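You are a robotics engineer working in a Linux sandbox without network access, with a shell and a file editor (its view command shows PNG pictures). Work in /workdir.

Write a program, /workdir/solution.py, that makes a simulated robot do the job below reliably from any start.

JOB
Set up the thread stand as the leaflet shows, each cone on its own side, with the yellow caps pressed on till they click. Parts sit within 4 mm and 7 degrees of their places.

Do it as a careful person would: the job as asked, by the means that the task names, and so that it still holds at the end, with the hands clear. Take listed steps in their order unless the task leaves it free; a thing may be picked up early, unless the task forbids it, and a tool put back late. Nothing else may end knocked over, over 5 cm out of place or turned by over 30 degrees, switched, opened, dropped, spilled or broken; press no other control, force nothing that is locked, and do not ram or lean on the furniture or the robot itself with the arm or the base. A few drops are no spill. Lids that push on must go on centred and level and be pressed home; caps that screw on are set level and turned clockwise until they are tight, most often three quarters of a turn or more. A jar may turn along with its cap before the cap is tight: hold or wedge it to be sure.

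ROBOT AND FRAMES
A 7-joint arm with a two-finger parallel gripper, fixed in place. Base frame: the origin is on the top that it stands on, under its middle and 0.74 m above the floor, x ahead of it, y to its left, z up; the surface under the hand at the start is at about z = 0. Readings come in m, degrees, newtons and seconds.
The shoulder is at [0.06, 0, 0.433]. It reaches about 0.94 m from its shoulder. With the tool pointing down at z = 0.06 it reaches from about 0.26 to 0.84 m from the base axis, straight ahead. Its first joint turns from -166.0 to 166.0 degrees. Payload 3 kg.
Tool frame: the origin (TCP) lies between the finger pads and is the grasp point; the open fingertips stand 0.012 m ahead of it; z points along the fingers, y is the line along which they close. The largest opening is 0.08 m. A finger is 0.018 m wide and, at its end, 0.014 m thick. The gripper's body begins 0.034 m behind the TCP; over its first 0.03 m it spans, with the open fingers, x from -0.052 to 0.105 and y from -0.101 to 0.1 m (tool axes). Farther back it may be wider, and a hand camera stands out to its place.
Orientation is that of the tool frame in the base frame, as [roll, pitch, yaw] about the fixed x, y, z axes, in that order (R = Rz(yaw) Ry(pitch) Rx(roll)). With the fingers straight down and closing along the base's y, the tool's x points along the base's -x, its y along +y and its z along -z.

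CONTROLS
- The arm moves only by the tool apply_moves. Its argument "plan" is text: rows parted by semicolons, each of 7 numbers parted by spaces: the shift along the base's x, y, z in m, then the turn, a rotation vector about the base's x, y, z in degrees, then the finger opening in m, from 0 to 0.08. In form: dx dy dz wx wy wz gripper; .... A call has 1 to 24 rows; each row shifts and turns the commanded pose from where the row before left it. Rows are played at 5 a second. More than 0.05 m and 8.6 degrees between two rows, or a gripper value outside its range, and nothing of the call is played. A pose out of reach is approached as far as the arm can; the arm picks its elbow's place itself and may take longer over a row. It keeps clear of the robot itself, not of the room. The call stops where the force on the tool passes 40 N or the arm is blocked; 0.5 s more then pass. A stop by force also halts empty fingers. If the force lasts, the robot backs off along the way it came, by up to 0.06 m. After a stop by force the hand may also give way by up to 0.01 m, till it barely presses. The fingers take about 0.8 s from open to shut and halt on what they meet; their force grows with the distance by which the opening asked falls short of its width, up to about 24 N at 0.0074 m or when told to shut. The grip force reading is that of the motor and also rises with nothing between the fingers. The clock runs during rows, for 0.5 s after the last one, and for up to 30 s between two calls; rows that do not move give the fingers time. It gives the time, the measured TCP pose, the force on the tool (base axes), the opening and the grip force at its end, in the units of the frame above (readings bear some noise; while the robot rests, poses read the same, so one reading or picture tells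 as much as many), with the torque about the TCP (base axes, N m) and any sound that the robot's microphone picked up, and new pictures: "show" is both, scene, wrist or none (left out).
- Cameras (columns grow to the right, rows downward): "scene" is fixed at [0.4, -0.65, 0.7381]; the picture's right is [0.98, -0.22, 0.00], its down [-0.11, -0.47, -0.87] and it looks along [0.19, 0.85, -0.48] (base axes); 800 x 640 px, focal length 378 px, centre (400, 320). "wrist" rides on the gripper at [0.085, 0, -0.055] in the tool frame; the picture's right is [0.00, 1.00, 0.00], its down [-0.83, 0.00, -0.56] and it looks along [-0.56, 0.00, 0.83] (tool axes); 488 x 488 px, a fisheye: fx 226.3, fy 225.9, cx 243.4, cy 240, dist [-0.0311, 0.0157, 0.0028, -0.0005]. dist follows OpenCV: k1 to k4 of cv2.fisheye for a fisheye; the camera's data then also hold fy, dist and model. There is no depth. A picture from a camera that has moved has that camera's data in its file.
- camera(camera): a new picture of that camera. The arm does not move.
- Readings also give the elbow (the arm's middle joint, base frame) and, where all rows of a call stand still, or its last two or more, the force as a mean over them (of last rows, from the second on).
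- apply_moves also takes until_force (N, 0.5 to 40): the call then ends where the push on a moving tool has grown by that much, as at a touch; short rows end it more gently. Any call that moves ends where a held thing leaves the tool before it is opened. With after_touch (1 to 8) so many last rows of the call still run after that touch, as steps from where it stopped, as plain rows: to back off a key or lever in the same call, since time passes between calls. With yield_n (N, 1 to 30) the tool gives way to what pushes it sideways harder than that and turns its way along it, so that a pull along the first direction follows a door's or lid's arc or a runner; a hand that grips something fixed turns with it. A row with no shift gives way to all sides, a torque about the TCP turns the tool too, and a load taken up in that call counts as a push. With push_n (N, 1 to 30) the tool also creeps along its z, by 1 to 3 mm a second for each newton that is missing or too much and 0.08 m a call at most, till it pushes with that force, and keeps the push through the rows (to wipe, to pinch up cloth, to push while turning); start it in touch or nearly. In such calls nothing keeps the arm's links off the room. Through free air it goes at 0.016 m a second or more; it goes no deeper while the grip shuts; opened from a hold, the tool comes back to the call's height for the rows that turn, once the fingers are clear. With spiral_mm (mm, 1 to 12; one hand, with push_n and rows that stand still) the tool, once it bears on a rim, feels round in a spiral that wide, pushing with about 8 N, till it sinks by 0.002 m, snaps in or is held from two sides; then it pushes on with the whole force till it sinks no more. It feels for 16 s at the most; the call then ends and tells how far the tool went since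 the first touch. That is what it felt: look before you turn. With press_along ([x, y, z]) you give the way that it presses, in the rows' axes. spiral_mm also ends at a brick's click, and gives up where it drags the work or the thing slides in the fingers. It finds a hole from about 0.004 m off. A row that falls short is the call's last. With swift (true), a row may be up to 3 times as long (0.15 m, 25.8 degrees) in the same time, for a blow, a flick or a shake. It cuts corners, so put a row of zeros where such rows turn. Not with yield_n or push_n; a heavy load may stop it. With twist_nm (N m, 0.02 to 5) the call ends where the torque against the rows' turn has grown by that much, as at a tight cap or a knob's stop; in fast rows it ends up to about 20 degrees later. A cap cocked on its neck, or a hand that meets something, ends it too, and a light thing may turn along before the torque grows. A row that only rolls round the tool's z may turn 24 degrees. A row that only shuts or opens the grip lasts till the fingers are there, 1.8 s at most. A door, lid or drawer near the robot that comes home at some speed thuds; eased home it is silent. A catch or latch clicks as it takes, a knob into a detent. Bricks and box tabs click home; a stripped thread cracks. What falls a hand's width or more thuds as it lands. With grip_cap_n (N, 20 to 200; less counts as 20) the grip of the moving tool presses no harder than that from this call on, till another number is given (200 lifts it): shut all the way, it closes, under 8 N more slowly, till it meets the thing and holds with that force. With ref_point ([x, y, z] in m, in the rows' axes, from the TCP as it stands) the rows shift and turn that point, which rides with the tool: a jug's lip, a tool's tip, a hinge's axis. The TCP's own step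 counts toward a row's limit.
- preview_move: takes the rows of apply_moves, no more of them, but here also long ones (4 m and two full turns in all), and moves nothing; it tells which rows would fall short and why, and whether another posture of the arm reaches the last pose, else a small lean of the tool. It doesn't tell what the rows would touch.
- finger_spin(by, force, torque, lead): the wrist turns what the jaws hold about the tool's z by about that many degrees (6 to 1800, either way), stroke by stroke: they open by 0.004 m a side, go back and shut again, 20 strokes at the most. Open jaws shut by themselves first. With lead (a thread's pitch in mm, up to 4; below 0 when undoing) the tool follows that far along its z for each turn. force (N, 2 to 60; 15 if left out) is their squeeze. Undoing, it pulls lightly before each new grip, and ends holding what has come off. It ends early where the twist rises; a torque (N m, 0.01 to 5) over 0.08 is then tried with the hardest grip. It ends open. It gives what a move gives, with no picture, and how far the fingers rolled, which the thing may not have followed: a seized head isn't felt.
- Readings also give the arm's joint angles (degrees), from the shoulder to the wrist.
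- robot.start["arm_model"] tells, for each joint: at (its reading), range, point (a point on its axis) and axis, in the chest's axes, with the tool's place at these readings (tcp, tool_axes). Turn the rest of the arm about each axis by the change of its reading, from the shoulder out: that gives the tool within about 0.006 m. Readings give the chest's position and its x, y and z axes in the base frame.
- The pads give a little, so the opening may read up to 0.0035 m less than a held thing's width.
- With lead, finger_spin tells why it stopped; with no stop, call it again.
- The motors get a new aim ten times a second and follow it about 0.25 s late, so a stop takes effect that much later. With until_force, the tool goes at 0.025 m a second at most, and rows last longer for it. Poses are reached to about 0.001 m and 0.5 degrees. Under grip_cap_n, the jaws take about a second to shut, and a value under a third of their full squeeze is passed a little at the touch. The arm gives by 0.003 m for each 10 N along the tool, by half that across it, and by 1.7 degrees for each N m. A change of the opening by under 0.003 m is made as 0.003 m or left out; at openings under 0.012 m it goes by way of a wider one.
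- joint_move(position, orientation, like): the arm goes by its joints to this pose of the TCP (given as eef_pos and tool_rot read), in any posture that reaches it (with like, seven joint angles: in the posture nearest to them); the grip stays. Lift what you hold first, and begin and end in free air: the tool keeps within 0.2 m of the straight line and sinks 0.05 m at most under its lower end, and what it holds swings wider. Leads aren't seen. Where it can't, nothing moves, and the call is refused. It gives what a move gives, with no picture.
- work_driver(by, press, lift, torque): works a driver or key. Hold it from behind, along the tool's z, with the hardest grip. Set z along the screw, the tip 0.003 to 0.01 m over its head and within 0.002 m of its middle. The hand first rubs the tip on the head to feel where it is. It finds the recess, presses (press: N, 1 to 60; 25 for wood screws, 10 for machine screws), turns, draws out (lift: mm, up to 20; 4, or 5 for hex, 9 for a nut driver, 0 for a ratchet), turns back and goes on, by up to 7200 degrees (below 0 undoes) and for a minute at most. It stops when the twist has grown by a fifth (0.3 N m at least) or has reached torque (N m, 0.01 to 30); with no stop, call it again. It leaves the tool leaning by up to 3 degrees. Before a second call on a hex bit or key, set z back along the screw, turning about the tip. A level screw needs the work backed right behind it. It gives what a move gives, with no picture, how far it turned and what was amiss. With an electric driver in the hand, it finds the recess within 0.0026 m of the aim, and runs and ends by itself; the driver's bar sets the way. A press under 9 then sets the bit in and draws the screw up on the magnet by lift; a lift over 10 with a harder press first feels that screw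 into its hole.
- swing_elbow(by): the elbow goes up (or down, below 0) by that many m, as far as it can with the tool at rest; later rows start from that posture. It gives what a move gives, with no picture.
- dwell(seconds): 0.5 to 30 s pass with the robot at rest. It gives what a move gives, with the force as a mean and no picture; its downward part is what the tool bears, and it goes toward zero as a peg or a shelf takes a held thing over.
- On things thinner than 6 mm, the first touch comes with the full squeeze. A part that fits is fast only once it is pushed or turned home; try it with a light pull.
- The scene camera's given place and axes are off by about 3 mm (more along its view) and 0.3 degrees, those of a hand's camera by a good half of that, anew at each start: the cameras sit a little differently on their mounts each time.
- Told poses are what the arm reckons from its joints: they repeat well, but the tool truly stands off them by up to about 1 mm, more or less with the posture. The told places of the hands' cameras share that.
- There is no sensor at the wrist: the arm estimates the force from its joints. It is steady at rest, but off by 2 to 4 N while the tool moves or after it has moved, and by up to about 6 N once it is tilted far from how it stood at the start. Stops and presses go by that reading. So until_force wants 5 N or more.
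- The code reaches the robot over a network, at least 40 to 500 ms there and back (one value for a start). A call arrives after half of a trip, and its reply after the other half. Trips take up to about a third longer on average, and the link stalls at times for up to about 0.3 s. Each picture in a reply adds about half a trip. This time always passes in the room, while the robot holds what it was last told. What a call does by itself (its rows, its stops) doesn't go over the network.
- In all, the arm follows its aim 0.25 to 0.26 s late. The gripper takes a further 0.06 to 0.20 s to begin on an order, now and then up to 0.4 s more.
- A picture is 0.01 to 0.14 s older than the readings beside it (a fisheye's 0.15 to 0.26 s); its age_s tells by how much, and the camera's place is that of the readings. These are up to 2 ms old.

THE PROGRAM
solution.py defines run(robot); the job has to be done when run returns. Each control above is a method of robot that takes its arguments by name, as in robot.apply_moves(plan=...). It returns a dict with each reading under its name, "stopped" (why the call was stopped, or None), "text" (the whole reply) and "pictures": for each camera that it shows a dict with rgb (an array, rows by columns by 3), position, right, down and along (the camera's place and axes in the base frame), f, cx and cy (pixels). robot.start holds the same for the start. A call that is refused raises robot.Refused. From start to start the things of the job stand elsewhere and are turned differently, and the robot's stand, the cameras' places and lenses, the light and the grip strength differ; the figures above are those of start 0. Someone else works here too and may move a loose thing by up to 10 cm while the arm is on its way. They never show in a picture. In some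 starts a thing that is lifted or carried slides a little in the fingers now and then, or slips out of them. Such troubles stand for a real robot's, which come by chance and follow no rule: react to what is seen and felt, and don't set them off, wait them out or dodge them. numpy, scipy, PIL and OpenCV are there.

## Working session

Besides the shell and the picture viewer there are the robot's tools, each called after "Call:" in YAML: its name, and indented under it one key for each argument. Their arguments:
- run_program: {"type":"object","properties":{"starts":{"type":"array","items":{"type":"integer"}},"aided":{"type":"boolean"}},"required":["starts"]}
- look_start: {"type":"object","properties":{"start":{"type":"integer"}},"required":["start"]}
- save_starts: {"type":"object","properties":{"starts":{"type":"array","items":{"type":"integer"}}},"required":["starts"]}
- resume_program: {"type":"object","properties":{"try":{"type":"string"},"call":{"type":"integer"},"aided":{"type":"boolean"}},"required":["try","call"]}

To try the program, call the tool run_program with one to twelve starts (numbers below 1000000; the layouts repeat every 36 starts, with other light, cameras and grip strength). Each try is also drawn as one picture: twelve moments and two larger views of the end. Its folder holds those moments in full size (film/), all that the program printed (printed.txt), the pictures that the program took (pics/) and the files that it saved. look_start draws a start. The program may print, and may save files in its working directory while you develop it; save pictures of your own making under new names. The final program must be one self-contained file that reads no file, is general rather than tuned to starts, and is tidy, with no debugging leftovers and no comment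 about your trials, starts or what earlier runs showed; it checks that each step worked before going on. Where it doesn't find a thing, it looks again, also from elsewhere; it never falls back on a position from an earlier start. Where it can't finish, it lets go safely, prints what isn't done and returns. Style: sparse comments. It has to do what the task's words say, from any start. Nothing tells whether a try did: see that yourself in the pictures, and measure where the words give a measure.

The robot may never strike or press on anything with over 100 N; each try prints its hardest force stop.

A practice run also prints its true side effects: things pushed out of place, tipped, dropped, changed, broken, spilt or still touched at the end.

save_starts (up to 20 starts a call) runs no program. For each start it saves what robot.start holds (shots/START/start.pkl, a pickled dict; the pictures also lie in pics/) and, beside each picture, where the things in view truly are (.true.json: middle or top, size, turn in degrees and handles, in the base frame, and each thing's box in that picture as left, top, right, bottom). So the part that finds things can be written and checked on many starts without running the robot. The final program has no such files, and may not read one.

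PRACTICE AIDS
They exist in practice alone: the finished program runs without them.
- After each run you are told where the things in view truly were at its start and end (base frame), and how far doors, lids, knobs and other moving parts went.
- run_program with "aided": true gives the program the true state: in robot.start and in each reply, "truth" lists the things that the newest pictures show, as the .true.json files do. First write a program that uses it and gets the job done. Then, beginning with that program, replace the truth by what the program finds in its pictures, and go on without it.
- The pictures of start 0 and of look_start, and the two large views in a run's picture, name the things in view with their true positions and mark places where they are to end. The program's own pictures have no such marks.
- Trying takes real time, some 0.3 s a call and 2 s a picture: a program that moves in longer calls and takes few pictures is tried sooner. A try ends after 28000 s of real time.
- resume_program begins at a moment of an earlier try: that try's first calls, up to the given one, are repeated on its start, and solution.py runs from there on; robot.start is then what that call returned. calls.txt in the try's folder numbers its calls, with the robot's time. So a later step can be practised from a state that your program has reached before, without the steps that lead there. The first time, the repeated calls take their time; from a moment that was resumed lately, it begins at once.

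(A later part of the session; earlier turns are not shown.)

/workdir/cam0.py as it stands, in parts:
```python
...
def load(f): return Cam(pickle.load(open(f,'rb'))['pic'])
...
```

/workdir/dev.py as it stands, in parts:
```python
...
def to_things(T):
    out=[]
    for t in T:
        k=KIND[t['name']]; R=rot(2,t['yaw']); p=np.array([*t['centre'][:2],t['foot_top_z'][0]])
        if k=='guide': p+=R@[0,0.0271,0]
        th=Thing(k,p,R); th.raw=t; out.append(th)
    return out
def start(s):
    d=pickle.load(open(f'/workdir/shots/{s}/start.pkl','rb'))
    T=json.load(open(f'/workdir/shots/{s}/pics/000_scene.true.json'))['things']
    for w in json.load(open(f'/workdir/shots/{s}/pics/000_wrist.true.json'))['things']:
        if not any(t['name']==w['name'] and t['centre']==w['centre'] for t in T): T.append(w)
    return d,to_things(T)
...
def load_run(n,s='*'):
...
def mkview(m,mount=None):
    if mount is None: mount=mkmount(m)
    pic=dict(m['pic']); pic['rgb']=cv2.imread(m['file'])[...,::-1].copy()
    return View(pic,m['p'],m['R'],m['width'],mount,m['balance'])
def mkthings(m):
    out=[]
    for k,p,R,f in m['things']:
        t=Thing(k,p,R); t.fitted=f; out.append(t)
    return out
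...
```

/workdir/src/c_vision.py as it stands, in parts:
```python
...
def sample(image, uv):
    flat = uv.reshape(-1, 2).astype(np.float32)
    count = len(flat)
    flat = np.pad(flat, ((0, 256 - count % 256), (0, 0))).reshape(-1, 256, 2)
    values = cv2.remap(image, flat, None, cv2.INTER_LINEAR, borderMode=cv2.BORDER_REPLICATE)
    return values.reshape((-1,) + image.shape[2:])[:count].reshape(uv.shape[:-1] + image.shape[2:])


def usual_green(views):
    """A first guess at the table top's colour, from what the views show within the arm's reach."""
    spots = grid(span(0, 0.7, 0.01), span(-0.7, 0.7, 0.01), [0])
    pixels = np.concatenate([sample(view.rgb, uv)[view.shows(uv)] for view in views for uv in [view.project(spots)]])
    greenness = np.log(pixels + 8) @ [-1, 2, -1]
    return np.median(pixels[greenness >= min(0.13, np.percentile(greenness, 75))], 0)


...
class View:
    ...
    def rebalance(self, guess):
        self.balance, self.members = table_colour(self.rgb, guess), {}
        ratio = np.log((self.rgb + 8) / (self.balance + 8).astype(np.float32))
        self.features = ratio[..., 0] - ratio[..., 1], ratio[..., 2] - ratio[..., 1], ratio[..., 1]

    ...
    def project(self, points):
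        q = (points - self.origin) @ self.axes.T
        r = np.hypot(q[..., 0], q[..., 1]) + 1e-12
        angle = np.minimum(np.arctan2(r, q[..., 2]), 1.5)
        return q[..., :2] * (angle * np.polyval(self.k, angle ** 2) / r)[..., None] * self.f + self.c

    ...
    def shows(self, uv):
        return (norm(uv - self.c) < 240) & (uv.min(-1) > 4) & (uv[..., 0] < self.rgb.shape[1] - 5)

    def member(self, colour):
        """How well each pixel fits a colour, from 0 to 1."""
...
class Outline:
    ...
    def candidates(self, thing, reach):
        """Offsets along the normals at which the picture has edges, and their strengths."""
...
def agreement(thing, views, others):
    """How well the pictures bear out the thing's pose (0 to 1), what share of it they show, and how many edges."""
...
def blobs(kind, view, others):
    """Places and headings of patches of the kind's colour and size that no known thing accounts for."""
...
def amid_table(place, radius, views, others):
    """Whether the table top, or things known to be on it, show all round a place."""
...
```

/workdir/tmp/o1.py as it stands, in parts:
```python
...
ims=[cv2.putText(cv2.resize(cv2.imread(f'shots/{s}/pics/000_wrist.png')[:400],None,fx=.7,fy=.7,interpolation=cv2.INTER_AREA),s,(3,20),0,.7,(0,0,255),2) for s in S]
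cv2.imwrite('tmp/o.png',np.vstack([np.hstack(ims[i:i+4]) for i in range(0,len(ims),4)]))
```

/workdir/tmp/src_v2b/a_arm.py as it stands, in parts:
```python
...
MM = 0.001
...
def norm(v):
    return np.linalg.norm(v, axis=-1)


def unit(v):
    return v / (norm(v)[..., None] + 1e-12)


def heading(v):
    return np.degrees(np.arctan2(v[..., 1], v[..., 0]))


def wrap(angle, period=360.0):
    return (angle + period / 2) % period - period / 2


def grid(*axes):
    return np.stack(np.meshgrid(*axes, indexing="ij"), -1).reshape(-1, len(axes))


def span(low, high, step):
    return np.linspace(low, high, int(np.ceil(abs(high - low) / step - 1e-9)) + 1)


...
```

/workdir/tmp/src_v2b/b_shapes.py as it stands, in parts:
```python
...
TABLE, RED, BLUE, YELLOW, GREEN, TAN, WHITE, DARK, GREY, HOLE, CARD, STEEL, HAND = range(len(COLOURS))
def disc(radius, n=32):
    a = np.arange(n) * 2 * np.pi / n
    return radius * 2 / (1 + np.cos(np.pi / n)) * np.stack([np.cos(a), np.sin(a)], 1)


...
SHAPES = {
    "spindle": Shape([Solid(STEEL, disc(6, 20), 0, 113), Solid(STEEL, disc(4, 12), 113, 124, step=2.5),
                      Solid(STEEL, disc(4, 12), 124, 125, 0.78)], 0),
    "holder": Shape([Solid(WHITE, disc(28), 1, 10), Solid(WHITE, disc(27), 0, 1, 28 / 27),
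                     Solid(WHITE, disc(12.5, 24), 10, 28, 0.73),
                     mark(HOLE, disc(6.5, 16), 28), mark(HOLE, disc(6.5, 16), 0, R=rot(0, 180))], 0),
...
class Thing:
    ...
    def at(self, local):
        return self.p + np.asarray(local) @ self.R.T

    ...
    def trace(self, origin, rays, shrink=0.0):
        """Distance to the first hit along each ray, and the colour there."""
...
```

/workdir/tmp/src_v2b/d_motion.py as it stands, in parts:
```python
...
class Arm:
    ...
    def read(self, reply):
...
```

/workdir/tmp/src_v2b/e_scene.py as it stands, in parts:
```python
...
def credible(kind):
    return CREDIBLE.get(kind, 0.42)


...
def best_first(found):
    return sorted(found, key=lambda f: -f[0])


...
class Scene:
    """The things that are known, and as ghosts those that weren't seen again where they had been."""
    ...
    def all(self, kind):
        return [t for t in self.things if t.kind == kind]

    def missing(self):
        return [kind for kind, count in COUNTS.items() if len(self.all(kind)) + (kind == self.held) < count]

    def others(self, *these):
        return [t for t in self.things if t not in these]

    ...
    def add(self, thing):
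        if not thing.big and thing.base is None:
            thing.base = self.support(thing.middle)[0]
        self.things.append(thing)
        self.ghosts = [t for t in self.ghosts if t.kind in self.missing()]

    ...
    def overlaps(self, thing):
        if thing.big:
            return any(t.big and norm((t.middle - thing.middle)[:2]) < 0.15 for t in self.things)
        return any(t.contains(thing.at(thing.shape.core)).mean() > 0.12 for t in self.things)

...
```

```bash
cd /workdir
grep -v -E "False$|-- view" runs/032_start170/log.txt | head -120 | sed 's/  */ /g' | cut -c1-130
```

```text
 1.7 c1 travel 1 [ 7. -26. 2. 143. 1. 64. 9.] [ 60. -10. 0. 123. 0. 67. 0.]
 5.1 c3 travel 1 [ 62. -10. -2. 123. -0. 68. 0.] [ 20. -10. 0. 123. 0. 67. 0.]
 8.5 c5 travel 1 [ 20. -10. -0. 123. -0. 67. 0.] [-20. -10. -0. 123. -0. 67. -0.]
 13.2 c7 travel 1 [-19. -10. -1. 123. -0. 67. 0.] [-60. -10. -0. 123. -0. 67. -0.]
 16.6 c9 discover leaflet 0.62 at 736 -48 132 lean 0.0 True
 16.6 c9 discover spindle tray 0.71 at 749 345 14 lean 0.0 True
 16.6 c9 discover cone tray 0.60 at 340 -37 7 lean 0.0 True
 16.6 c9 discover foot 0.49 err -938.5 -1024.4 0.5 yaw 170.5 lean 0.0/0 True
 16.6 c9 discover red cone 0.70 err -4.1 -2.7 0.1 lean 0.0/0 True
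 16.6 c9 discover blue cone 0.64 err -3.5 -2.3 0.1 lean 0.0/0 True
 16.6 c9 discover holder 0.59 err -0.4 -2.0 0.1 lean 0.0/0 True
 16.6 c9 discover holder 0.59 err -2.3 -3.1 0.1 lean 0.0/0 True
 16.6 c9 discover cap 0.75 err -2.7 -4.6 -0.5 lean 0.0/0 True
 16.6 c9 discover cap 0.75 err -4.6 -2.8 -0.5 lean 0.0/0 True
 16.6 c9 discover guide 0.49 err -3.3 -3.9 -0.5 yaw -0.2 lean 0.0/0 True
 16.6 c9 discover spindle 0.26 err -2.3 -3.7 -0.5 lean 1.1/0 True
 16.6 c9 discover spindle 0.23 err -1.4 -4.4 -0.5 lean 1.0/0 True
 16.6 c9 discover mast 0.35 err -2.5 -2.2 -0.5 yaw 0.0 lean 0.9/0 True
 16.6 c9 travel 1 [-61. -10. 0. 123. 0. 68. -0.] [ -8. -10. 0. 162. 0. 28. -78.]
 36.2 c11 follow leaflet 0.88 err 0.6 -0.9 -1.0 yaw 0.3 lean 0.0/0 
 36.2 c11 follow cone tray 0.64 err 1.4 -3.3 0.0 yaw -0.3 lean 0.0/0 
 36.2 c11 follow red cone 0.91 err 1.0 -2.1 0.1 lean 0.0/0 
 36.2 c11 follow blue cone 0.81 err 1.5 -1.4 0.1 lean 0.0/0 
 36.2 c11 follow cap 0.87 err 0.6 -2.7 -0.5 lean 0.0/0 
 36.2 c11 follow cap 0.89 err 0.9 -2.3 -0.5 lean 0.0/0 
 36.2 c11 follow guide 0.58 err 0.7 -2.9 -0.5 yaw -0.2 lean 0.0/0 
 36.2 c11 travel 1 [-12. -10. 3. 162. 1. 29. -79.] [ 25. 50. 0. 69. -0. 61. -65.]
 41.4 c13 follow spindle tray 0.82 err 2.9 -2.0 0.0 yaw 0.5 lean 0.0/0 
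 41.4 c13 follow holder 0.72 err 1.8 -0.3 0.1 lean 0.0/0 
 41.4 c13 follow holder 0.80 err 1.6 -1.2 0.1 lean 0.0/0 
 41.4 c13 follow spindle 0.36 err -1.2 -5.5 -0.5 lean 0.7/0 
 41.4 c13 follow spindle 0.21 err -1.6 -5.9 -0.5 lean 1.2/0 DOUBT
 41.4 c13 follow mast 0.40 err -0.6 -2.6 -0.5 yaw 1.7 lean 1.3/0 
 41.4 c13 discover spindle 0.28 err 2.3 -1.0 -0.5 lean 0.3/0 True
 41.4 c13 travel 2 [ 24. 50. 2. 69. -2. 62. -64.] [-118. 77. 0. 56. -0. 8. -180.]
 52.9 c19 follow foot 0.03 err -937.5 -1024.8 0.5 yaw 169.8 lean 0.0/0 DOUBT
 52.9 c19 search foot 0.20 err -1055.0 -1077.8 0.5 yaw -175.0 lean 0.0/0
 52.9 c19 calibrated spindle tray 0.78 at 750 349 14 lean 0.0 3
 52.9 c19 calibrated cone tray 0.65 at 343 -36 7 lean 0.0 4
 52.9 c19 calibrated red cone 0.86 err -0.6 -0.5 -0.1 lean 0.0/0 4
 52.9 c19 calibrated blue cone 0.75 err -0.3 -0.3 0.1 lean 0.0/0 3
 52.9 c19 calibrated cap 0.88 err -0.8 -0.9 -0.5 lean 0.0/0 3
 52.9 c19 calibrated cap 0.88 err -0.5 -0.4 -0.5 lean 0.0/0 2
 52.9 c19 mount [ 0.22 1.58 1.73 -0.17 -0.28 0.15]
 52.9 c19 pick spindle cost 2.88 tilt 30.0 hold [ 0. 0. 100.] 0.036000000000000004 lean 0
 60.4 c20 travel 2 [-120. 77. 3. 55. -7. 8. -176.] [ 24. 58. 0. 72. -6. 20. -170.]
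 72.5 c26 follow spindle 0.40 err 0.8 0.2 -0.5 lean 1.1/0 
 72.5 c26 follow spindle tray 0.81 err 0.9 0.3 0.0 yaw 0.4 lean 0.0/0 
 72.5 c26 follow holder 0.77 err -0.6 1.0 0.1 lean 0.0/0 
 72.5 c26 follow holder 0.73 err -1.3 0.4 0.1 lean 0.0/0 
 72.5 c26 follow spindle 0.56 err 0.7 0.1 -0.5 lean 0.6/0 
 72.5 c26 follow mast 0.35 err -0.4 -0.3 -0.5 yaw -0.5 lean 0.1/0 
 72.5 c26 aim spindle 0.00 err 0.7 0.1 -0.5 lean 1.2/0
 77.1 c28 follow spindle 0.62 err 0.8 -0.2 -0.5 lean 0.4/0 
 77.1 c28 aim spindle 0.00 err 0.9 -0.0 -0.5 lean 0.4/0
 80.8 c30 between spindle 0.74 err 0.9 0.3 -0.5 lean 0.7/0
 82.3 c31 gripped 0.0118 in tool [-50.5 -0.7 87.2]
 85.2 c33 held spindle 0.66 err 0.6 -0.5 0.0 lean 0.6/0
 85.2 c33 load [-50.3 0.5 87.2] [ 0.5 -0.001 -0.866] 0.0118
 85.2 c33 put spindle left cost inf
 85.2 c33 set down 0.3 [0.52 0.12 0. ] 0
 85.2 c33 travel 2 [ 24. 72. 2. 53. -8. 26. -170.] [ 17. 28. 0. 119. -7. 62. -8.]
 97.7 c37 stopped: stopped in row 6: the force on the tool changed by as much as was asked; the commanded pose now lies on the row
 104.4 c42 TROUBLE the spindle needs another grip [0.527 0.124 0.2 ]
 111.4 c48 travel 1 [ 17. 18. 0. 115. -6. 77. -10.] [ 14. 4. 0. 146. -0. 30. -16.]
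 114.7 c50 travel 1 [ 13. 4. 0. 146. 0. 30. -17.] [ 12. 12. 0. 135. -0. 33. -138.]
 119.7 c52 travel 1 [ 10. 12. 2. 134. -1. 33. -137.] [ 90. 31. -70. 134. 45. 43. 78.]
 127.9 c55 follow leaflet 0.91 err -0.9 -0.0 -1.0 yaw 0.1 lean 0.0/0 
 127.9 c55 follow spindle tray 0.76 err -0.1 0.3 0.0 yaw 0.1 lean 0.0/0 
 127.9 c55 follow cone tray 0.54 err 0.4 -0.0 0.2 yaw -0.3 lean 0.0/0 
 127.9 c55 follow blue cone 0.76 err 0.0 0.5 0.1 lean 0.0/0 
 127.9 c55 follow cap 0.85 err -0.3 -0.0 -0.5 lean 0.0/0 
 127.9 c55 travel 1 [ 89. 30. -69. 135. 43. 43. 79.] [ 80. -24. -0. 136. -0. 68. -0.]
 132.6 c57 travel 1 [ 80. -24. 0. 136. -0. 68. 0.] [ 40. -24. -0. 136. -0. 68. -0.]
 136.0 c59 travel 1 [ 40. -24. -0. 136. -0. 68. 0.] [ 0. -24. 0. 136. 0. 68. 0.]
 139.1 c61 travel 1 [ -0. -24. 0. 136. -0. 68. -0.] [-40. -24. 0. 136. 0. 68. 0.]
 142.4 c63 travel 1 [-39. -24. -1. 136. -1. 68. 1.] [-80. -24. 0. 136. 0. 68. 0.]
 145.7 c65 travel 1 [-78. -24. -2. 136. -1. 68. 1.] [-70. 7. -0. 102. 0. 71. -0.]
 152.6 c67 travel 1 [-71. 7. 1. 102. -0. 71. 0.] [-35. 7. -0. 102. -0. 71. 0.]
 155.7 c69 travel 1 [-40. 7. 6. 102. -1. 71. 1.] [ 0. 7. 0. 102. 0. 71. 0.]
 158.9 c71 travel 1 [ -1. 8. 2. 102. -0. 71. 0.] [ 35. 7. 0. 102. 0. 71. -0.]
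 162.1 c73 travel 1 [ 33. 7. 2. 102. -0. 70. 0.] [ 70. 7. 0. 102. -0. 71. 0.]
 166.7 c75 pick spindle cost 3.75 tilt -15.0 hold [ 0. 0. 100.] 0.036000000000000004 lean 1
 173.6 c76 travel 1 [ 69. 7. 1. 102. 0. 71. -0.] [ 22. 52. -0. 75. 5. 38. -17.]
 176.9 c78 follow spindle 0.50 err -0.2 -0.3 -0.5 lean 0.4/0 
 176.9 c78 follow spindle tray 0.84 err -0.6 -0.9 0.0 yaw 0.2 lean 0.0/0 
 176.9 c78 follow holder 0.67 err -0.5 -1.1 0.1 lean 0.0/0 
 176.9 c78 follow holder 0.77 err -0.3 0.1 0.1 lean 0.0/0 
 176.9 c78 follow mast 0.38 err -1.3 0.0 -0.7 yaw 0.2 lean 0.7/0 
 176.9 c78 aim spindle 0.00 err -0.3 -0.3 -0.6 lean 0.4/0
 181.4 c80 follow spindle 0.46 err -0.4 -0.2 -0.6 lean 0.4/0 
 181.4 c80 aim spindle 0.00 err -0.3 -0.2 -0.7 lean 0.3/0
 185.1 c82 between spindle 0.51 err -1.2 -0.5 -0.9 lean 1.2/0
 186.6 c83 gripped 0.0118 in tool [25.9 -0.5 97.1]
 189.4 c85 held spindle 0.47 err -1.3 -0.9 -0.1 lean 1.4/0
 189.4 c85 load [25.7 -0.1 97.5] [-0.242 0.004 -0.97 ] 0.0118
 189.4 c85 put spindle left cost inf
 189.4 c85 set down 0.3 [0.52 0.12 0. ] 0
 189.4 c85 travel 2 [ 21. 60. 1. 69. 5. 36. -17.] [ 44. 21. -21. 146. 40. 2. -14.]
 199.0 c89 stopped: stopped in row 6: the force on the tool changed by as much as was asked; the commanded pose now lies on the ro
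 205.7 c94 TROUBLE the spindle needs another grip [0.518 0.12 0.2 ]
 212.8 c100 travel 1 [ 79. -8. -67. 150. -28. 21. 36.] [ 16. 2. -0. 150. 0. 29. 16.]
 216.8 c102 travel 1 [ 16. 2. -0. 150. -0. 29. 16.] [ 11. 8. 0. 141. 0. 31. -109.]
 221.8 c104 travel 1 [ 6. 8. 4. 141. -1. 31. -108.] [ -55. 31. 71. 135. -46. 43. -191.]
 227.0 c107 follow leaflet 0.89 err -1.1 -0.1 -1.0 yaw 0.1 lean 0.0/0 
 227.0 c107 follow spindle tray 0.77 err -0.1 0.6 0.0 yaw 0.2 lean 0.0/0 
 227.0 c107 follow cone tray 0.61 err 0.1 -0.6 0.2 yaw -0.4 lean 0.0/0 
 227.0 c107 follow blue cone 0.78 err 0.0 0.2 0.1 lean 0.0/0 
 227.0 c107 follow cap 0.81 err -0.4 0.2 -0.5 lean 0.0/0 
 227.0 c107 discover spindle 0.47 err 0.0 0.6 0.5 lean 90.0/89 True
 227.0 c107 travel 1 [ -55. 31. 71. 135. -46. 43. -191.] [ -58. 36. 52. 146. -72. 30. -182.]
 238.7 c109 travel 1 [ -56. 35. 51. 146. -71. 28. -182.] [ 12. 19. 0. 152. -0. 9. -108.]
 242.9 c111 travel 1 [ 11. 19. 0. 152. -2. 8. -106.] [ 10. 21. -0. 148. 0. 11. 9.]
 248.0 c113 follow leaflet 0.77 err -2.1 -0.8 -1.0 yaw 0.5 lean 0.0/0 
 248.0 c113 follow cone tray 0.61 err -0.1 -0.4 0.2 yaw -0.5 lean 0.0/0 
 248.0 c113 follow blue cone 0.69 err 0.1 0.2 0.1 lean 0.0/0 
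 248.0 c113 follow cap 0.80 err -0.5 0.5 -0.5 lean 0.0/0 
 248.0 c113 follow guide 0.59 err 0.8 -0.1 -0.5 yaw 0.1 lean 0.0/0 
 248.0 c113 discover spindle 0.39 err -1.0 0.0 0.5 lean 90.0/89 True
 248.0 c113 travel 1 [ 10. 21. -0. 148. 1. 11. 9.] [ 80. -24. -0. 136. -0. 68. -0.]
```

```bash
cd /workdir && grep -E "discover foot" runs/032_start170/log.txt | head -8; cat > tmp/c6.py <<'EOF'
exec(open('dev.py').read())
import sys
M=load_run(int(sys.argv[1]),sys.argv[2]); ms=sorted(M.values(),key=lambda m:m['call'])[:4]
V=[mkview(m) for m in ms]; g=usual_green(V)
for v in V: v.rebalance(g)
print(g,[v.balance.round() for v in V])
c=globals()[sys.argv[3]]
top=[np.clip(v.rgb[:330,:,::-1]*float(sys.argv[4]),0,255).astype(np.uint8) for v in V]; bot=[cv2.cvtColor((v.member(c)[:330]*255).astype(np.uint8),8) for v in V]
cv2.imwrite('tmp/o.png',cv2.resize(np.vstack([np.hstack(top),np.hstack(bot)]),None,fx=.8,fy=.8,interpolation=cv2.INTER_AREA))
for v,m in zip(V,ms):
    for t in to_things(m['truth']):
        if t.kind=='foot':
            uv=v.project(t.at(grid(span(-.08,.08,.01),span(-.05,.05,.01),[0.01]))); uv=uv[v.shows(uv)]
            print([np.percentile(sample(f,uv),[10,50,90]).round(3) for f in v.features], sample(v.member(DARK),uv).mean().round(2))
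    print([(p.round(2)) for p,_ in blobs('foot',v,[])])
EOF
python3 tmp/c6.py 32 170 DARK 1.0
```

```text
  16.6 c9    discover foot 0.49 err -938.5 -1024.4   0.5 yaw 170.5 lean 0.0/0 True
  16.6 c9    discover foot 0.46 err  -0.9  -5.0   0.5 yaw  0.6 lean 0.0/0 False
  16.6 c9    discover foot 0.26 err -151.0 -236.2   0.5 yaw -177.5 lean 0.0/0 False
  16.6 c9    discover foot 0.26 err -151.0 -236.2   0.5 yaw -177.5 lean 0.0/0 False
  16.6 c9    discover foot 0.24 err -509.0 891.6   0.5 yaw 62.9 lean 0.0/0 False
  16.6 c9    discover foot 0.13 err -478.9 -1207.0   0.5 yaw 174.3 lean 0.0/0 False
[54.63991  64.79288  58.354126] [array([51., 61., 55.], dtype=float32), array([54., 65., 58.], dtype=float32), array([54., 64., 58.], dtype=float32), array([72., 85., 76.], dtype=float32)]
[array([0.069, 0.104, 0.145]), array([0.059, 0.097, 0.125]), array([-0.586, -0.323, -0.212])] 0.89
[array([0.53, 0.15, 0.02]), array([0.03, 1.  , 0.02])]
[array([0.077, 0.106, 0.142]), array([0.06 , 0.092, 0.125]), array([-0.428, -0.283, -0.167])] 0.92
[array([0.53, 0.15, 0.02]), array([ 0.45, -0.05,  0.02])]
[array([0.067, 0.092, 0.127]), array([0.059, 0.096, 0.122]), array([-0.577, -0.362, -0.244])] 0.88
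[array([0.53, 0.14, 0.02]), array([ 0.39, -0.09,  0.02])]Traceback (most recent call last):
  File "/workdir/tmp/c6.py", line 14, in <module>
    print([np.percentile(sample(f,uv),[10,50,90]).round(3) for f in v.features], sample(v.member(DARK),uv).mean().round(2))
           ~~~~~~~~~~~~~^^^^^^^^^^^^^^^^^^^^^^^^^
    return _quantile_unchecked(
        a, q, axis, out, overwrite_input, method, keepdims, weights)
    return _ureduce(a,
                    func=_quantile_ureduce_func,
    ...<5 lines>...
                    overwrite_input=overwrite_input,
                    method=method)
    r = func(a, **kwargs)
    result = _quantile(arr,
                       quantiles=q,
    ...<2 lines>...
                       out=out,
                       weights=wgt)
    slices_having_nans = np.isnan(arr[-1, ...])
                                  ~~~^^^^^^^^^
IndexError: index -1 is out of bounds for axis 0 with size 0
```

View /workdir/tmp/o.png

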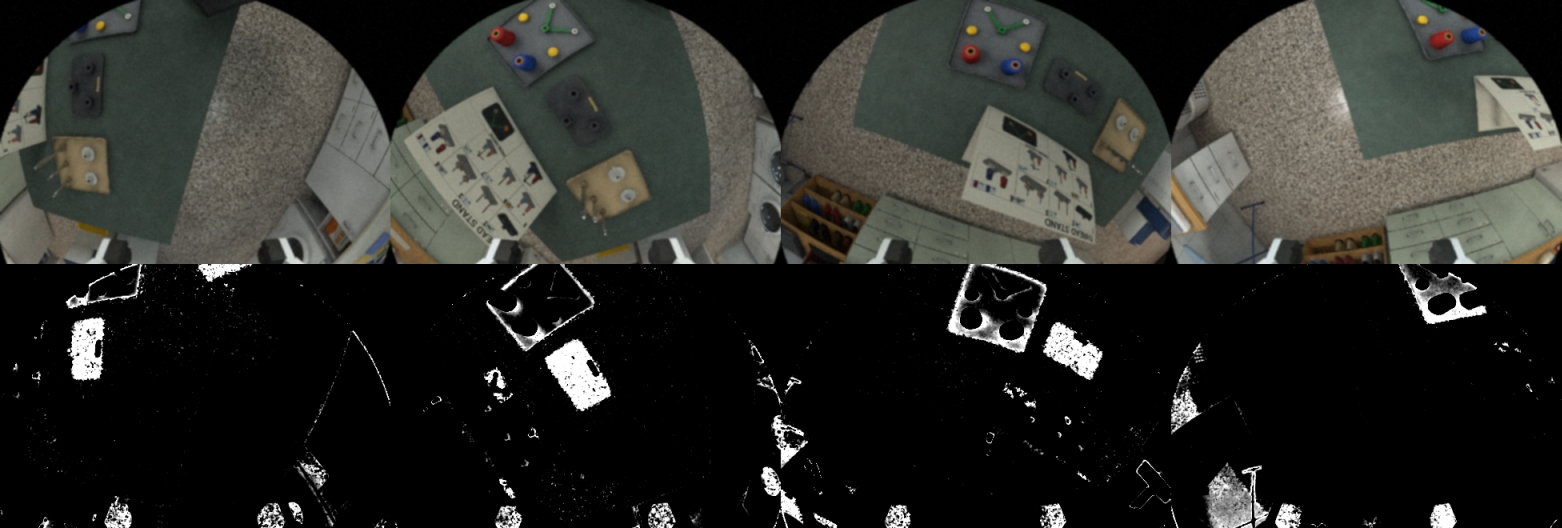

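```bash
cd /workdir && cat > tmp/b1.py <<'EOF'
exec(open('dev.py').read())
from multiprocessing import Pool
def runs():
    seen={}
    for d in sorted(glob.glob('runs/0[1-9]*_start*')):
        n=int(d[5:8]); s=d.split('start')[1]
        if not os.path.exists(d+'/views.pkl') or s in seen: continue
        try: M=load_run(n,s)
        except Exception as e: continue
        ms=sorted(M.values(),key=lambda m:m['call'])
        if len(ms)<5 or 'file' not in ms[1] or abs(ms[1]['p'][2]-0.48)>0.01: continue
        seen[s]=n
    return [(n,s) for s,n in seen.items()]
def truth_for(s):
    T=[]
    for d in glob.glob('shots/*'):
        k=int(os.path.basename(d))
        if k%36==int(s)%36:
            T+=[t for t in start(k)[1] if all(u.kind!=t.kind or norm(u.p-t.p)>0.01 for u in T)]
    return T
def one(a):
    n,s=a; ms=sorted(load_run(n,s).values(),key=lambda m:m['call'])
    V=[mkview(m) for m in ms[:4]]; g=usual_green(V)
    for v in V: v.rebalance(g)
    T=truth_for(s)+[t for t in mkthings(ms[min(12,len(ms)-1)]) if t.big and s not in('170','123')]
    sc=Scene(); out=[]
    for kind in sc.missing():
        C=sc.candidates(kind,V,None,np.inf); keep=[]
        for score,t in best_first(C):
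            ok=any(u.kind==kind and norm((u.p-t.p)[:2])<0.03 for u in T)
            _,share,edges=agreement(t,V,sc.things)
            out.append((s,kind,ok,score,share,edges,norm(t.p[:2]),amid_table(t.middle,t.shape.radius+0.015,V,sc.things)))
            if ok and kind in sc.missing() and not sc.overlaps(t): sc.add(t)
    return out
if __name__=='__main__':
    with Pool(2) as p: R=sum(p.map(one,runs()),[])
    pickle.dump(R,open('tmp/b1.pkl','wb'))
EOF
cat > tmp/b2.py <<'EOF'
import pickle,numpy as np
R=[r for r in pickle.load(open('tmp/b1.pkl','rb')) if r[0]!='123']; S={r[0] for r in R}
for k in dict.fromkeys(r[1] for r in R):
    T=[max((r for r in R if r[1]==k and r[2] and r[0]==s),key=lambda r:r[3],default=None) for s in S]; miss=[s for s,t in zip(S,T) if t is None]; T=[t for t in T if t]
    F=sorted((r for r in R if r[1]==k and not r[2]),key=lambda r:-r[3])
    f=lambda r:'%s:%.2f/%.2f/%d/%.2f/%d'%(r[0],*r[3:])
    print(k,'miss',miss,'| min share %.2f edges %d maxr %.2f amid %d/%d'%(min(t[4] for t in T),min(t[5] for t in T),max(t[6] for t in T),sum(t[7] for t in T),len(T)))
    print('   true ',*map(f,sorted(T,key=lambda r:r[3])[:4])); print('   false',*map(f,F[:7]))
EOF
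time python3 tmp/b1.py; python3 tmp/b2.py
```

```text
leaflet miss ['55', '4'] | min share 0.54 edges 131 maxr 0.91 amid 0/37
   true  58:0.42/0.68/565/0.82/0 57:0.44/0.73/484/0.91/0 41:0.55/0.54/134/0.72/0 5:0.60/0.56/133/0.76/0
   false 17:0.49/0.56/438/1.21/0 17:0.49/0.56/438/1.21/0 51:0.48/0.76/523/1.01/0 45:0.48/0.75/551/0.89/0 49:0.48/0.56/443/1.20/0 3:0.48/0.73/539/0.95/0 167:0.48/0.75/526/1.00/0
spindle tray miss ['170'] | min share 0.66 edges 418 maxr 0.83 amid 38/38
   true  55:0.71/0.90/700/0.82/1 54:0.71/0.91/697/0.83/1 16:0.73/0.90/717/0.80/1 26:0.75/0.90/671/0.83/1
   false 170:0.71/0.90/671/0.82/1 57:0.41/0.59/103/1.07/0 160:0.38/0.90/368/1.11/0 49:0.36/0.91/177/1.01/0 55:0.35/0.90/369/1.10/0 124:0.35/0.90/368/1.11/0 170:0.34/0.90/368/1.10/0
cone tray miss [] | min share 0.61 edges 409 maxr 0.83 amid 39/39
   true  16:0.46/0.78/727/0.37/1 45:0.52/0.89/686/0.80/1 54:0.53/0.80/771/0.38/1 22:0.54/0.89/617/0.79/1
   false 55:0.50/0.83/181/0.79/0 47:0.47/0.86/196/0.76/0 41:0.47/0.54/146/1.13/0 5:0.46/0.54/139/1.14/0 50:0.46/0.83/185/0.77/0 47:0.46/0.64/130/1.09/0 26:0.45/0.83/179/0.83/0
foot miss [] | min share 1.00 edges 314 maxr 0.59 amid 39/39
   true  170:0.46/1.00/474/0.55/1 16:0.49/1.00/474/0.54/1 54:0.51/1.00/477/0.53/1 50:0.54/1.00/472/0.57/1
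   false 6:0.55/0.50/38/0.94/0 46:0.53/0.63/46/0.97/0 124:0.51/0.52/48/0.91/0 170:0.49/0.66/49/0.96/0 54:0.49/0.65/49/0.95/0 55:0.48/0.66/49/0.95/0 50:0.46/0.69/52/0.95/0
red cone miss [] | min share 0.88 edges 106 maxr 0.89 amid 39/39
   true  8:0.57/0.89/232/0.88/1 44:0.63/0.89/233/0.87/1 48:0.65/0.89/234/0.87/1 1:0.65/0.88/226/0.89/1
   false 4:0.48/0.48/33/0.93/0 1:0.35/0.49/58/1.12/0 53:0.32/0.88/75/0.76/0 49:0.30/0.88/75/0.76/0 60:0.29/0.88/74/0.76/0 17:0.27/0.88/75/0.76/0 2:0.24/0.87/113/1.09/0
blue cone miss [] | min share 0.90 edges 162 maxr 0.78 amid 39/39
   true  8:0.54/0.91/256/0.78/1 48:0.55/0.92/265/0.76/1 2:0.59/0.93/282/0.69/1 1:0.60/0.91/256/0.78/1
   false 3:0.39/0.33/33/0.62/0 167:0.37/0.34/34/0.61/0 27:0.37/0.38/37/0.61/0 9:0.36/0.33/33/0.61/0 45:0.36/0.38/36/0.62/0 61:0.36/0.33/33/0.61/0 51:0.32/0.33/33/0.61/0
holder miss [] | min share 0.85 edges 68 maxr 0.88 amid 38/39
   true  170:0.56/0.87/150/0.86/0 54:0.60/0.87/148/0.88/1 55:0.61/0.86/163/0.77/1 124:0.62/0.87/169/0.74/1
   false 167:0.46/0.86/64/0.47/0 61:0.45/0.86/65/0.47/0 22:0.45/0.86/64/0.44/0 17:0.45/0.86/78/1.13/0 53:0.44/0.86/79/1.14/0 1:0.44/0.15/8/0.91/1 53:0.43/0.85/34/1.04/0
cap miss [] | min share 0.83 edges 75 maxr 0.88 amid 39/39
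   true  27:0.60/0.84/116/0.74/1 48:0.62/0.84/118/0.73/1 57:0.64/0.83/75/0.72/1 4:0.64/0.84/82/0.65/1
   false 58:0.46/0.85/56/0.38/0 22:0.41/0.85/56/0.38/0 167:0.36/0.85/76/0.41/0 59:0.35/0.85/76/0.42/0 51:0.35/0.85/80/0.41/0 61:0.35/0.85/78/0.41/0 9:0.34/0.85/78/0.41/0
guide miss [] | min share 0.72 edges 137 maxr 0.82 amid 39/39
   true  8:0.47/0.89/228/0.78/1 48:0.48/0.88/218/0.80/1 120:0.48/0.88/216/0.81/1 16:0.48/0.89/215/0.34/1
   false 57:0.31/0.45/23/0.90/0 167:0.31/0.44/23/1.06/0 8:0.26/0.24/22/1.12/0 120:0.26/0.35/17/1.11/0 57:0.26/0.90/88/0.56/0 59:0.24/0.58/32/1.06/0 3:0.23/0.54/32/1.08/0
spindle miss ['170'] | min share 0.29 edges 10 maxr 0.91 amid 38/38
   true  48:0.20/0.83/59/0.38/1 1:0.26/0.83/45/0.42/1 54:0.26/0.81/96/0.91/1 55:0.27/0.80/99/0.84/1
   false
mast miss ['170'] | min share 0.83 edges 55 maxr 0.80 amid 38/38
   true  2:0.27/0.85/62/0.42/1 57:0.27/0.83/55/0.31/1 4:0.33/0.83/76/0.41/1 1:0.34/0.84/73/0.49/1
   false
real	4m50.982s
user	9m27.433s
sys	0m2.979s
```

```bash
cd /workdir && cat > tmp/b3.py <<'EOF'
exec(open('tmp/b1.py').read().split("def one")[0])
def share_table(thing,views,others):
    low,high=thing.shape.box[:,:2]
    ring=thing.at(np.c_[(low+high)/2+disc(1)/abs(disc(1)).max(1)[:,None]*((high-low)/2+0.015),np.zeros(32)])
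    shown=fitting=0
    for view in views:
        uv=view.project(ring); rays=unit(ring-view.origin)
        free=view.shows(uv)&np.all([np.isinf(t.trace(view.origin,rays,-3*MM)[0]) for t in others+[thing,view.hand]],0)
        shown+=free.sum(); fitting+=(free&(sample(view.member(TABLE),uv)>0.3)).sum()
    return fitting/max(shown,1)
def one(a):
    n,s=a; ms=sorted(load_run(n,s).values(),key=lambda m:m['call'])
    V=[mkview(m) for m in ms[:4]]; g=usual_green(V)
    for v in V: v.rebalance(g)
    T=truth_for(s)+[t for t in mkthings(ms[min(12,len(ms)-1)]) if t.big and (s not in('170','123') or t.kind!='foot')]
    sc=Scene(); out=[]
    for kind in sc.missing()[:4]:
        C=sc.candidates(kind,V,None,np.inf); keep=[]
        for score,t in best_first(C):
            ok=any(u.kind==kind and norm((u.p-t.p)[:2])<0.04 for u in T)
            _,share,edges=agreement(t,V,sc.things)
            out.append((s,kind,ok,score,share,edges,norm(t.p[:2]),100*share_table(t,V,sc.others(*sc.all(kind)))))
            if ok and kind in sc.missing() and not sc.overlaps(t): sc.add(t)
    return out
if __name__=='__main__':
    with Pool(2) as p: R=sum(p.map(one,runs()),[])
    pickle.dump(R,open('tmp/b1.pkl','wb'))
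    R=[r for r in R if r[0]!='123']; S={r[0] for r in R}
    for k in dict.fromkeys(r[1] for r in R):
        T=[max((r for r in R if r[1]==k and r[2] and r[0]==s),key=lambda r:r[3],default=None) for s in S]; miss=[s for s,t in zip(S,T) if t is None]; T=[t for t in T if t]
        F=[r for r in R if r[1]==k and not r[2] and r[3]>credible(k)]
        f=lambda r:'%s:%.2f/%.2f/%d/%.2f/%d'%(r[0],*r[3:])
        print(k,miss,'\n  true',*map(f,sorted(T,key=lambda r:r[7])[:5]),'\n  false',*map(f,sorted(F,key=lambda r:-r[7])[:8]))
EOF
time python3 tmp/b3.py
```

```text
leaflet ['4', '55'] 
  true 57:0.44/0.73/484/0.91/52 58:0.42/0.68/565/0.82/56 5:0.60/0.56/133/0.76/64 41:0.55/0.54/134/0.72/69 0:0.61/0.54/133/0.73/69 
  false 3:0.34/0.50/328/1.27/85 52:0.35/0.47/339/1.24/83 54:0.39/0.50/367/1.24/83 59:0.43/0.54/359/1.27/83 45:0.35/0.52/343/1.27/82 1:0.46/0.55/405/1.24/81 58:0.41/0.60/326/0.58/81 26:0.38/0.49/343/1.24/81
spindle tray [] 
  true 60:0.75/0.90/744/0.75/80 52:0.76/0.90/711/0.81/85 124:0.76/0.90/713/0.81/86 160:0.80/0.90/711/0.81/88 55:0.71/0.90/700/0.82/88 
  false 49:0.36/0.91/177/1.01/0 55:0.35/0.90/369/1.10/0 57:0.41/0.59/103/1.07/0 124:0.35/0.90/368/1.11/0 160:0.38/0.90/368/1.11/0
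cone tray [] 
  true 9:0.55/0.89/686/0.80/94 45:0.52/0.89/686/0.80/94 48:0.55/0.89/688/0.81/95 61:0.55/0.89/693/0.79/97 54:0.53/0.80/771/0.38/97 
  false 60:0.30/0.78/387/1.17/54 46:0.41/0.62/234/1.17/47 46:0.34/0.55/287/1.18/47 5:0.46/0.54/139/1.14/44 30:0.42/0.54/135/1.14/44 60:0.32/0.69/365/1.18/44 41:0.47/0.54/146/1.13/42 0:0.35/0.56/144/1.12/42
foot [] 
  true 50:0.54/1.00/472/0.57/98 170:0.46/1.00/474/0.55/98 9:0.62/1.00/458/0.58/100 49:0.60/1.00/448/0.56/100 1:0.61/1.00/470/0.57/100 
  false 26:0.45/0.71/54/0.95/0 42:0.45/0.37/35/0.89/0 6:0.55/0.50/38/0.94/0 46:0.53/0.63/46/0.97/0 47:0.46/0.65/49/0.95/0 50:0.46/0.69/52/0.95/0 54:0.49/0.65/49/0.95/0 55:0.48/0.66/49/0.95/0
real	3m32.009s
user	6m54.314s
sys	0m1.406s
```

```bash
cd /workdir && for d in runs/026_start* runs/032_start* runs/025_start* runs/024_start* runs/029_start16; do echo "$(basename $d) $(grep -m1 -E 'discover leaflet.*True' $d/log.txt | sed 's/.*leaflet//; s/  */ /g') | $(grep 'follow leaflet' $d/log.txt | head -2 | sed 's/.*leaflet//; s/  */ /g' | cut -c1-28 | tr '\n' ';')"; done; grep "discover leaflet" runs/026_start57/log.txt | head -6;  grep "discover leaflet" runs/026_start58/log.txt | head -6; python3 tmp/c6.py 26 57 CARD 1.0 2>/dev/null >/dev/null; cp tmp/o.png tmp/oa.png;  python3 tmp/c6.py 26 58 CARD 1.0 2>/dev/null >/dev/null; python3 -c "
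import cv2,numpy as np
cv2.imwrite('tmp/o.png',np.vstack([cv2.imread('tmp/oa.png'),cv2.imread('tmp/o.png')]))"
```

```text
026_start50  0.75 at 746 -44 132 lean 0.0 True |  0.93 err -1.8 0.1 -1.0 yaw ; 0.75 err -1.8 0.2 -1.0 yaw ;
026_start51  0.79 at 334 416 132 lean 0.0 True |  0.89 err 2.2 -3.9 -1.0 yaw ; 0.77 err 1.2 -0.6 -1.0 yaw ;
026_start52  0.65 at 739 -48 132 lean 0.0 True |  0.89 err 2.8 -0.3 -1.0 yaw ; 0.87 err 0.3 -0.4 -1.0 yaw ;
026_start53  0.79 at 490 -554 132 lean 0.0 True |  0.92 err -0.4 1.0 -1.0 yaw ; 0.89 err 0.3 -0.9 -1.0 yaw ;
026_start54  0.63 at 734 -46 132 lean 0.0 True |  0.89 err -3.6 -1.2 -1.0 yaw; 0.87 at 738 -46 132 lean 0.;
026_start55  0.70 at 712 -76 132 lean 0.0 True | 
026_start57  0.44 at 768 485 132 lean 0.0 True | 
026_start58  0.42 at 817 -55 132 lean 0.0 True | 
026_start59  0.88 at 324 398 132 lean 0.0 True |  0.77 at 326 396 132 lean 0.; 0.82 err 0.6 1.6 -1.0 yaw -;
026_start60  0.75 at 449 -560 132 lean 0.0 True |  0.90 err 0.2 -0.2 -1.0 yaw ;
026_start61  0.83 at 345 419 132 lean 0.0 True |  0.80 at 349 420 132 lean 0.; 0.81 err 0.7 0.4 -1.0 yaw 0;
032_start120  0.68 at 511 452 132 lean 0.0 True |  0.96 err -0.7 1.3 -1.0 yaw ;
032_start124  0.63 at 738 -48 132 lean 0.0 True |  0.87 err 1.8 -1.1 -1.0 yaw ; 0.93 err -0.6 -0.3 -1.0 yaw;
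032_start160  0.68 at 740 -46 132 lean 0.0 True |  0.90 err 0.0 2.2 -1.0 yaw 0; 0.91 err -0.2 -0.0 -1.0 yaw;
032_start167  0.87 at 323 397 132 lean 0.0 True |  0.80 at 326 396 132 lean 0.; 0.78 err 0.6 1.1 -1.0 yaw -;
032_start170  0.62 at 736 -48 132 lean 0.0 True |  0.88 err 0.6 -0.9 -1.0 yaw ; 0.91 err -0.9 -0.0 -1.0 yaw;
032_start55  0.38 at 377 686 132 lean 0.0 True | 
025_start47  0.72 at 734 -47 132 lean 0.0 True |  0.92 err -1.6 -4.6 -1.0 yaw; 0.90 err -0.6 -0.2 -1.0 yaw;
025_start48  0.72 at 509 452 132 lean 0.0 True |  0.95 err 1.8 -2.7 -1.0 yaw ; 0.80 err 1.1 -0.8 -1.0 yaw ;
025_start49  0.81 at 486 -554 132 lean 0.0 True |  0.87 err -1.0 0.3 -1.0 yaw ; 0.94 err -0.8 0.8 -1.0 yaw ;
024_start44  0.68 at 482 456 132 lean 0.0 True |  0.89 err 2.2 0.2 -1.0 yaw 0; 0.86 err 0.5 -0.5 -1.0 yaw ;
024_start45  0.78 at 331 407 132 lean 0.0 True |  0.92 err 0.1 0.1 -1.0 yaw -; 0.86 err 0.2 -0.3 -1.0 yaw ;
024_start46  0.73 at 703 -87 132 lean 0.0 True |  0.81 at 703 -83 132 lean 0.; 0.88 err 0.7 0.5 -1.0 yaw 0;
029_start16  0.69 at 734 -42 132 lean 0.0 True |  0.92 err -4.4 -1.4 -1.0 yaw; 0.89 err -1.3 0.3 -1.0 yaw ;
  13.3 c9    discover leaflet 0.44 at 768 485 132 lean 0.0 True
  13.3 c9    discover leaflet 0.32 at -139 548 132 lean 0.0 False
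  13.3 c9    discover leaflet 0.14 at 319 1089 132 lean 0.0 False
  13.3 c9    discover leaflet 0.11 at 496 965 132 lean 0.0 False
  13.6 c9    discover leaflet 0.42 at 817 -55 132 lean 0.0 True
  13.6 c9    discover leaflet 0.41 at 287 508 132 lean 0.0 False
  13.6 c9    discover leaflet 0.35 at 864 -9 132 lean 0.0 False
  13.6 c9    discover leaflet 0.32 at 1094 220 132 lean 0.0 False
  13.6 c9    discover leaflet 0.31 at 1004 129 132 lean 0.0 False
```

View /workdir/tmp/o.png

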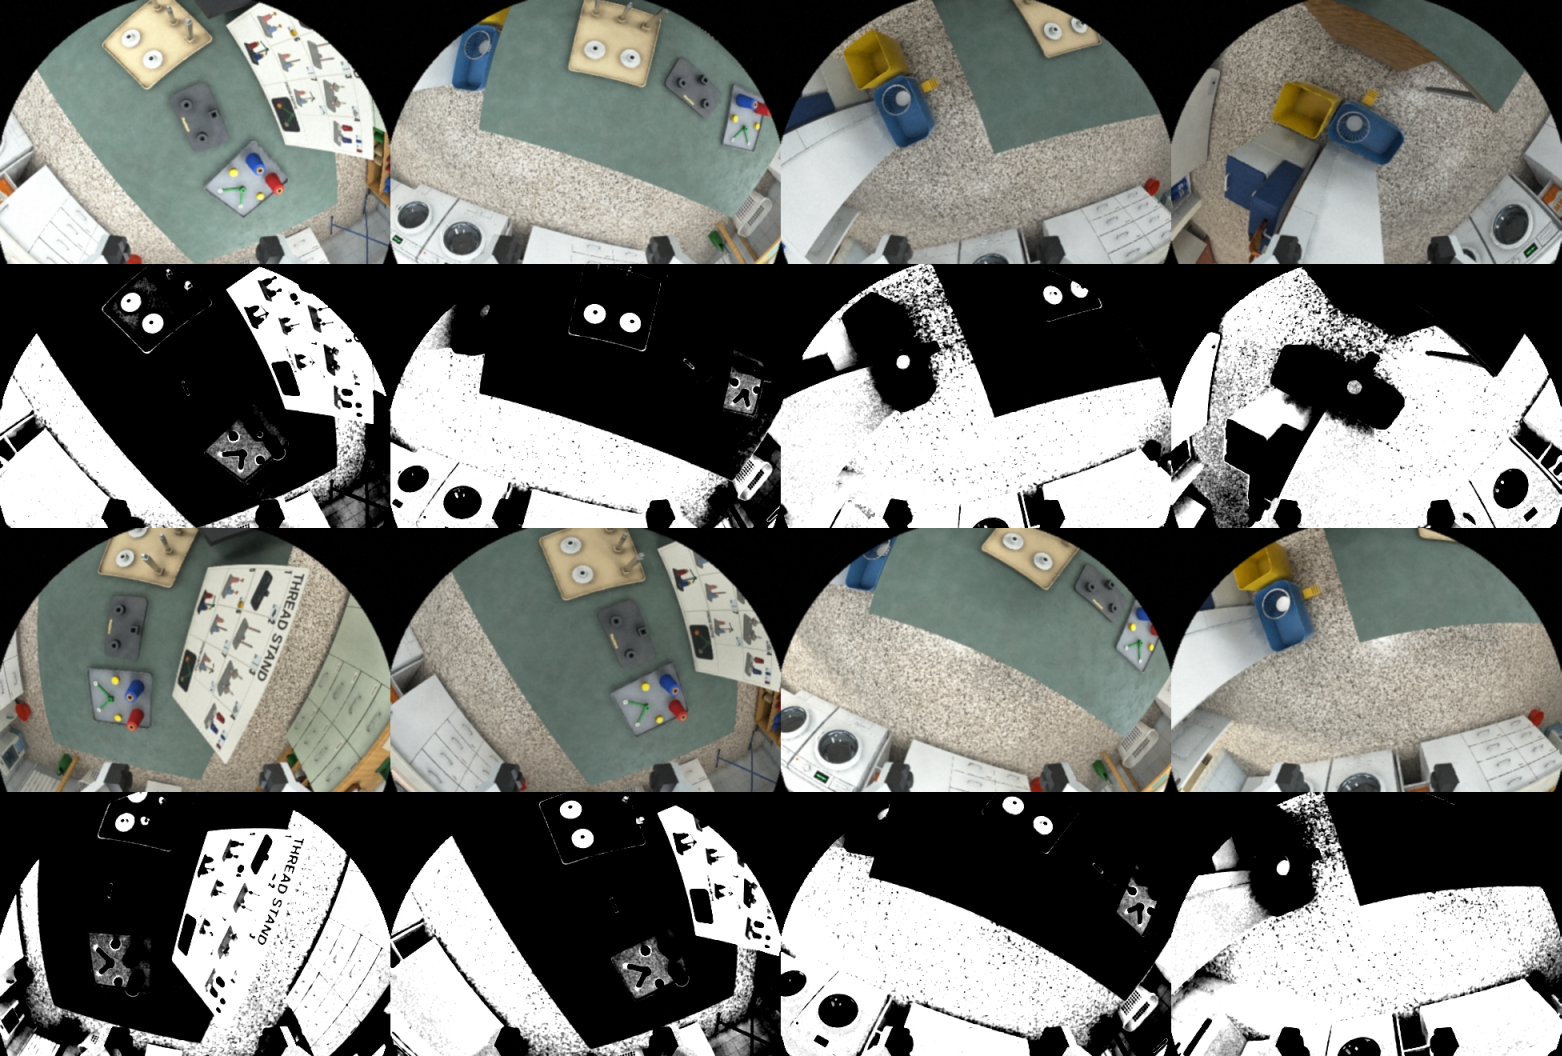

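```bash
cd /workdir && cat > tmp/b4.py <<'EOF'
exec(open('tmp/b1.py').read().split("def one")[0])
A=[]
for s in range(36):
    T=truth_for(s); f=[t for t in T if t.kind=='foot']; l=[t for t in T if t.kind=='leaflet']
    if f and l:
        f,l=f[0],l[0]; d=(f.p-l.p)@l.R; A.append((s,d[0],d[1],wrap(f.raw['yaw']-l.raw['yaw']),norm(l.p[:2]),heading(l.p)))
A=np.array(A); print(len(A)); print(A.min(0).round(3)); print(A.max(0).round(3)); print(SHAPES['leaflet'].centre)
EOF
python3 tmp/b4.py
```

```text
35
[ 0.0000e+00 -3.9000e-02 -3.3400e-01 -2.6000e+01  4.4400e-01 -5.4904e+01]
[ 3.5000e+01  2.7000e-02 -2.6400e-01  2.2000e+01  7.5400e-01  9.0516e+01]
[0.         0.0005     0.13195191]
```

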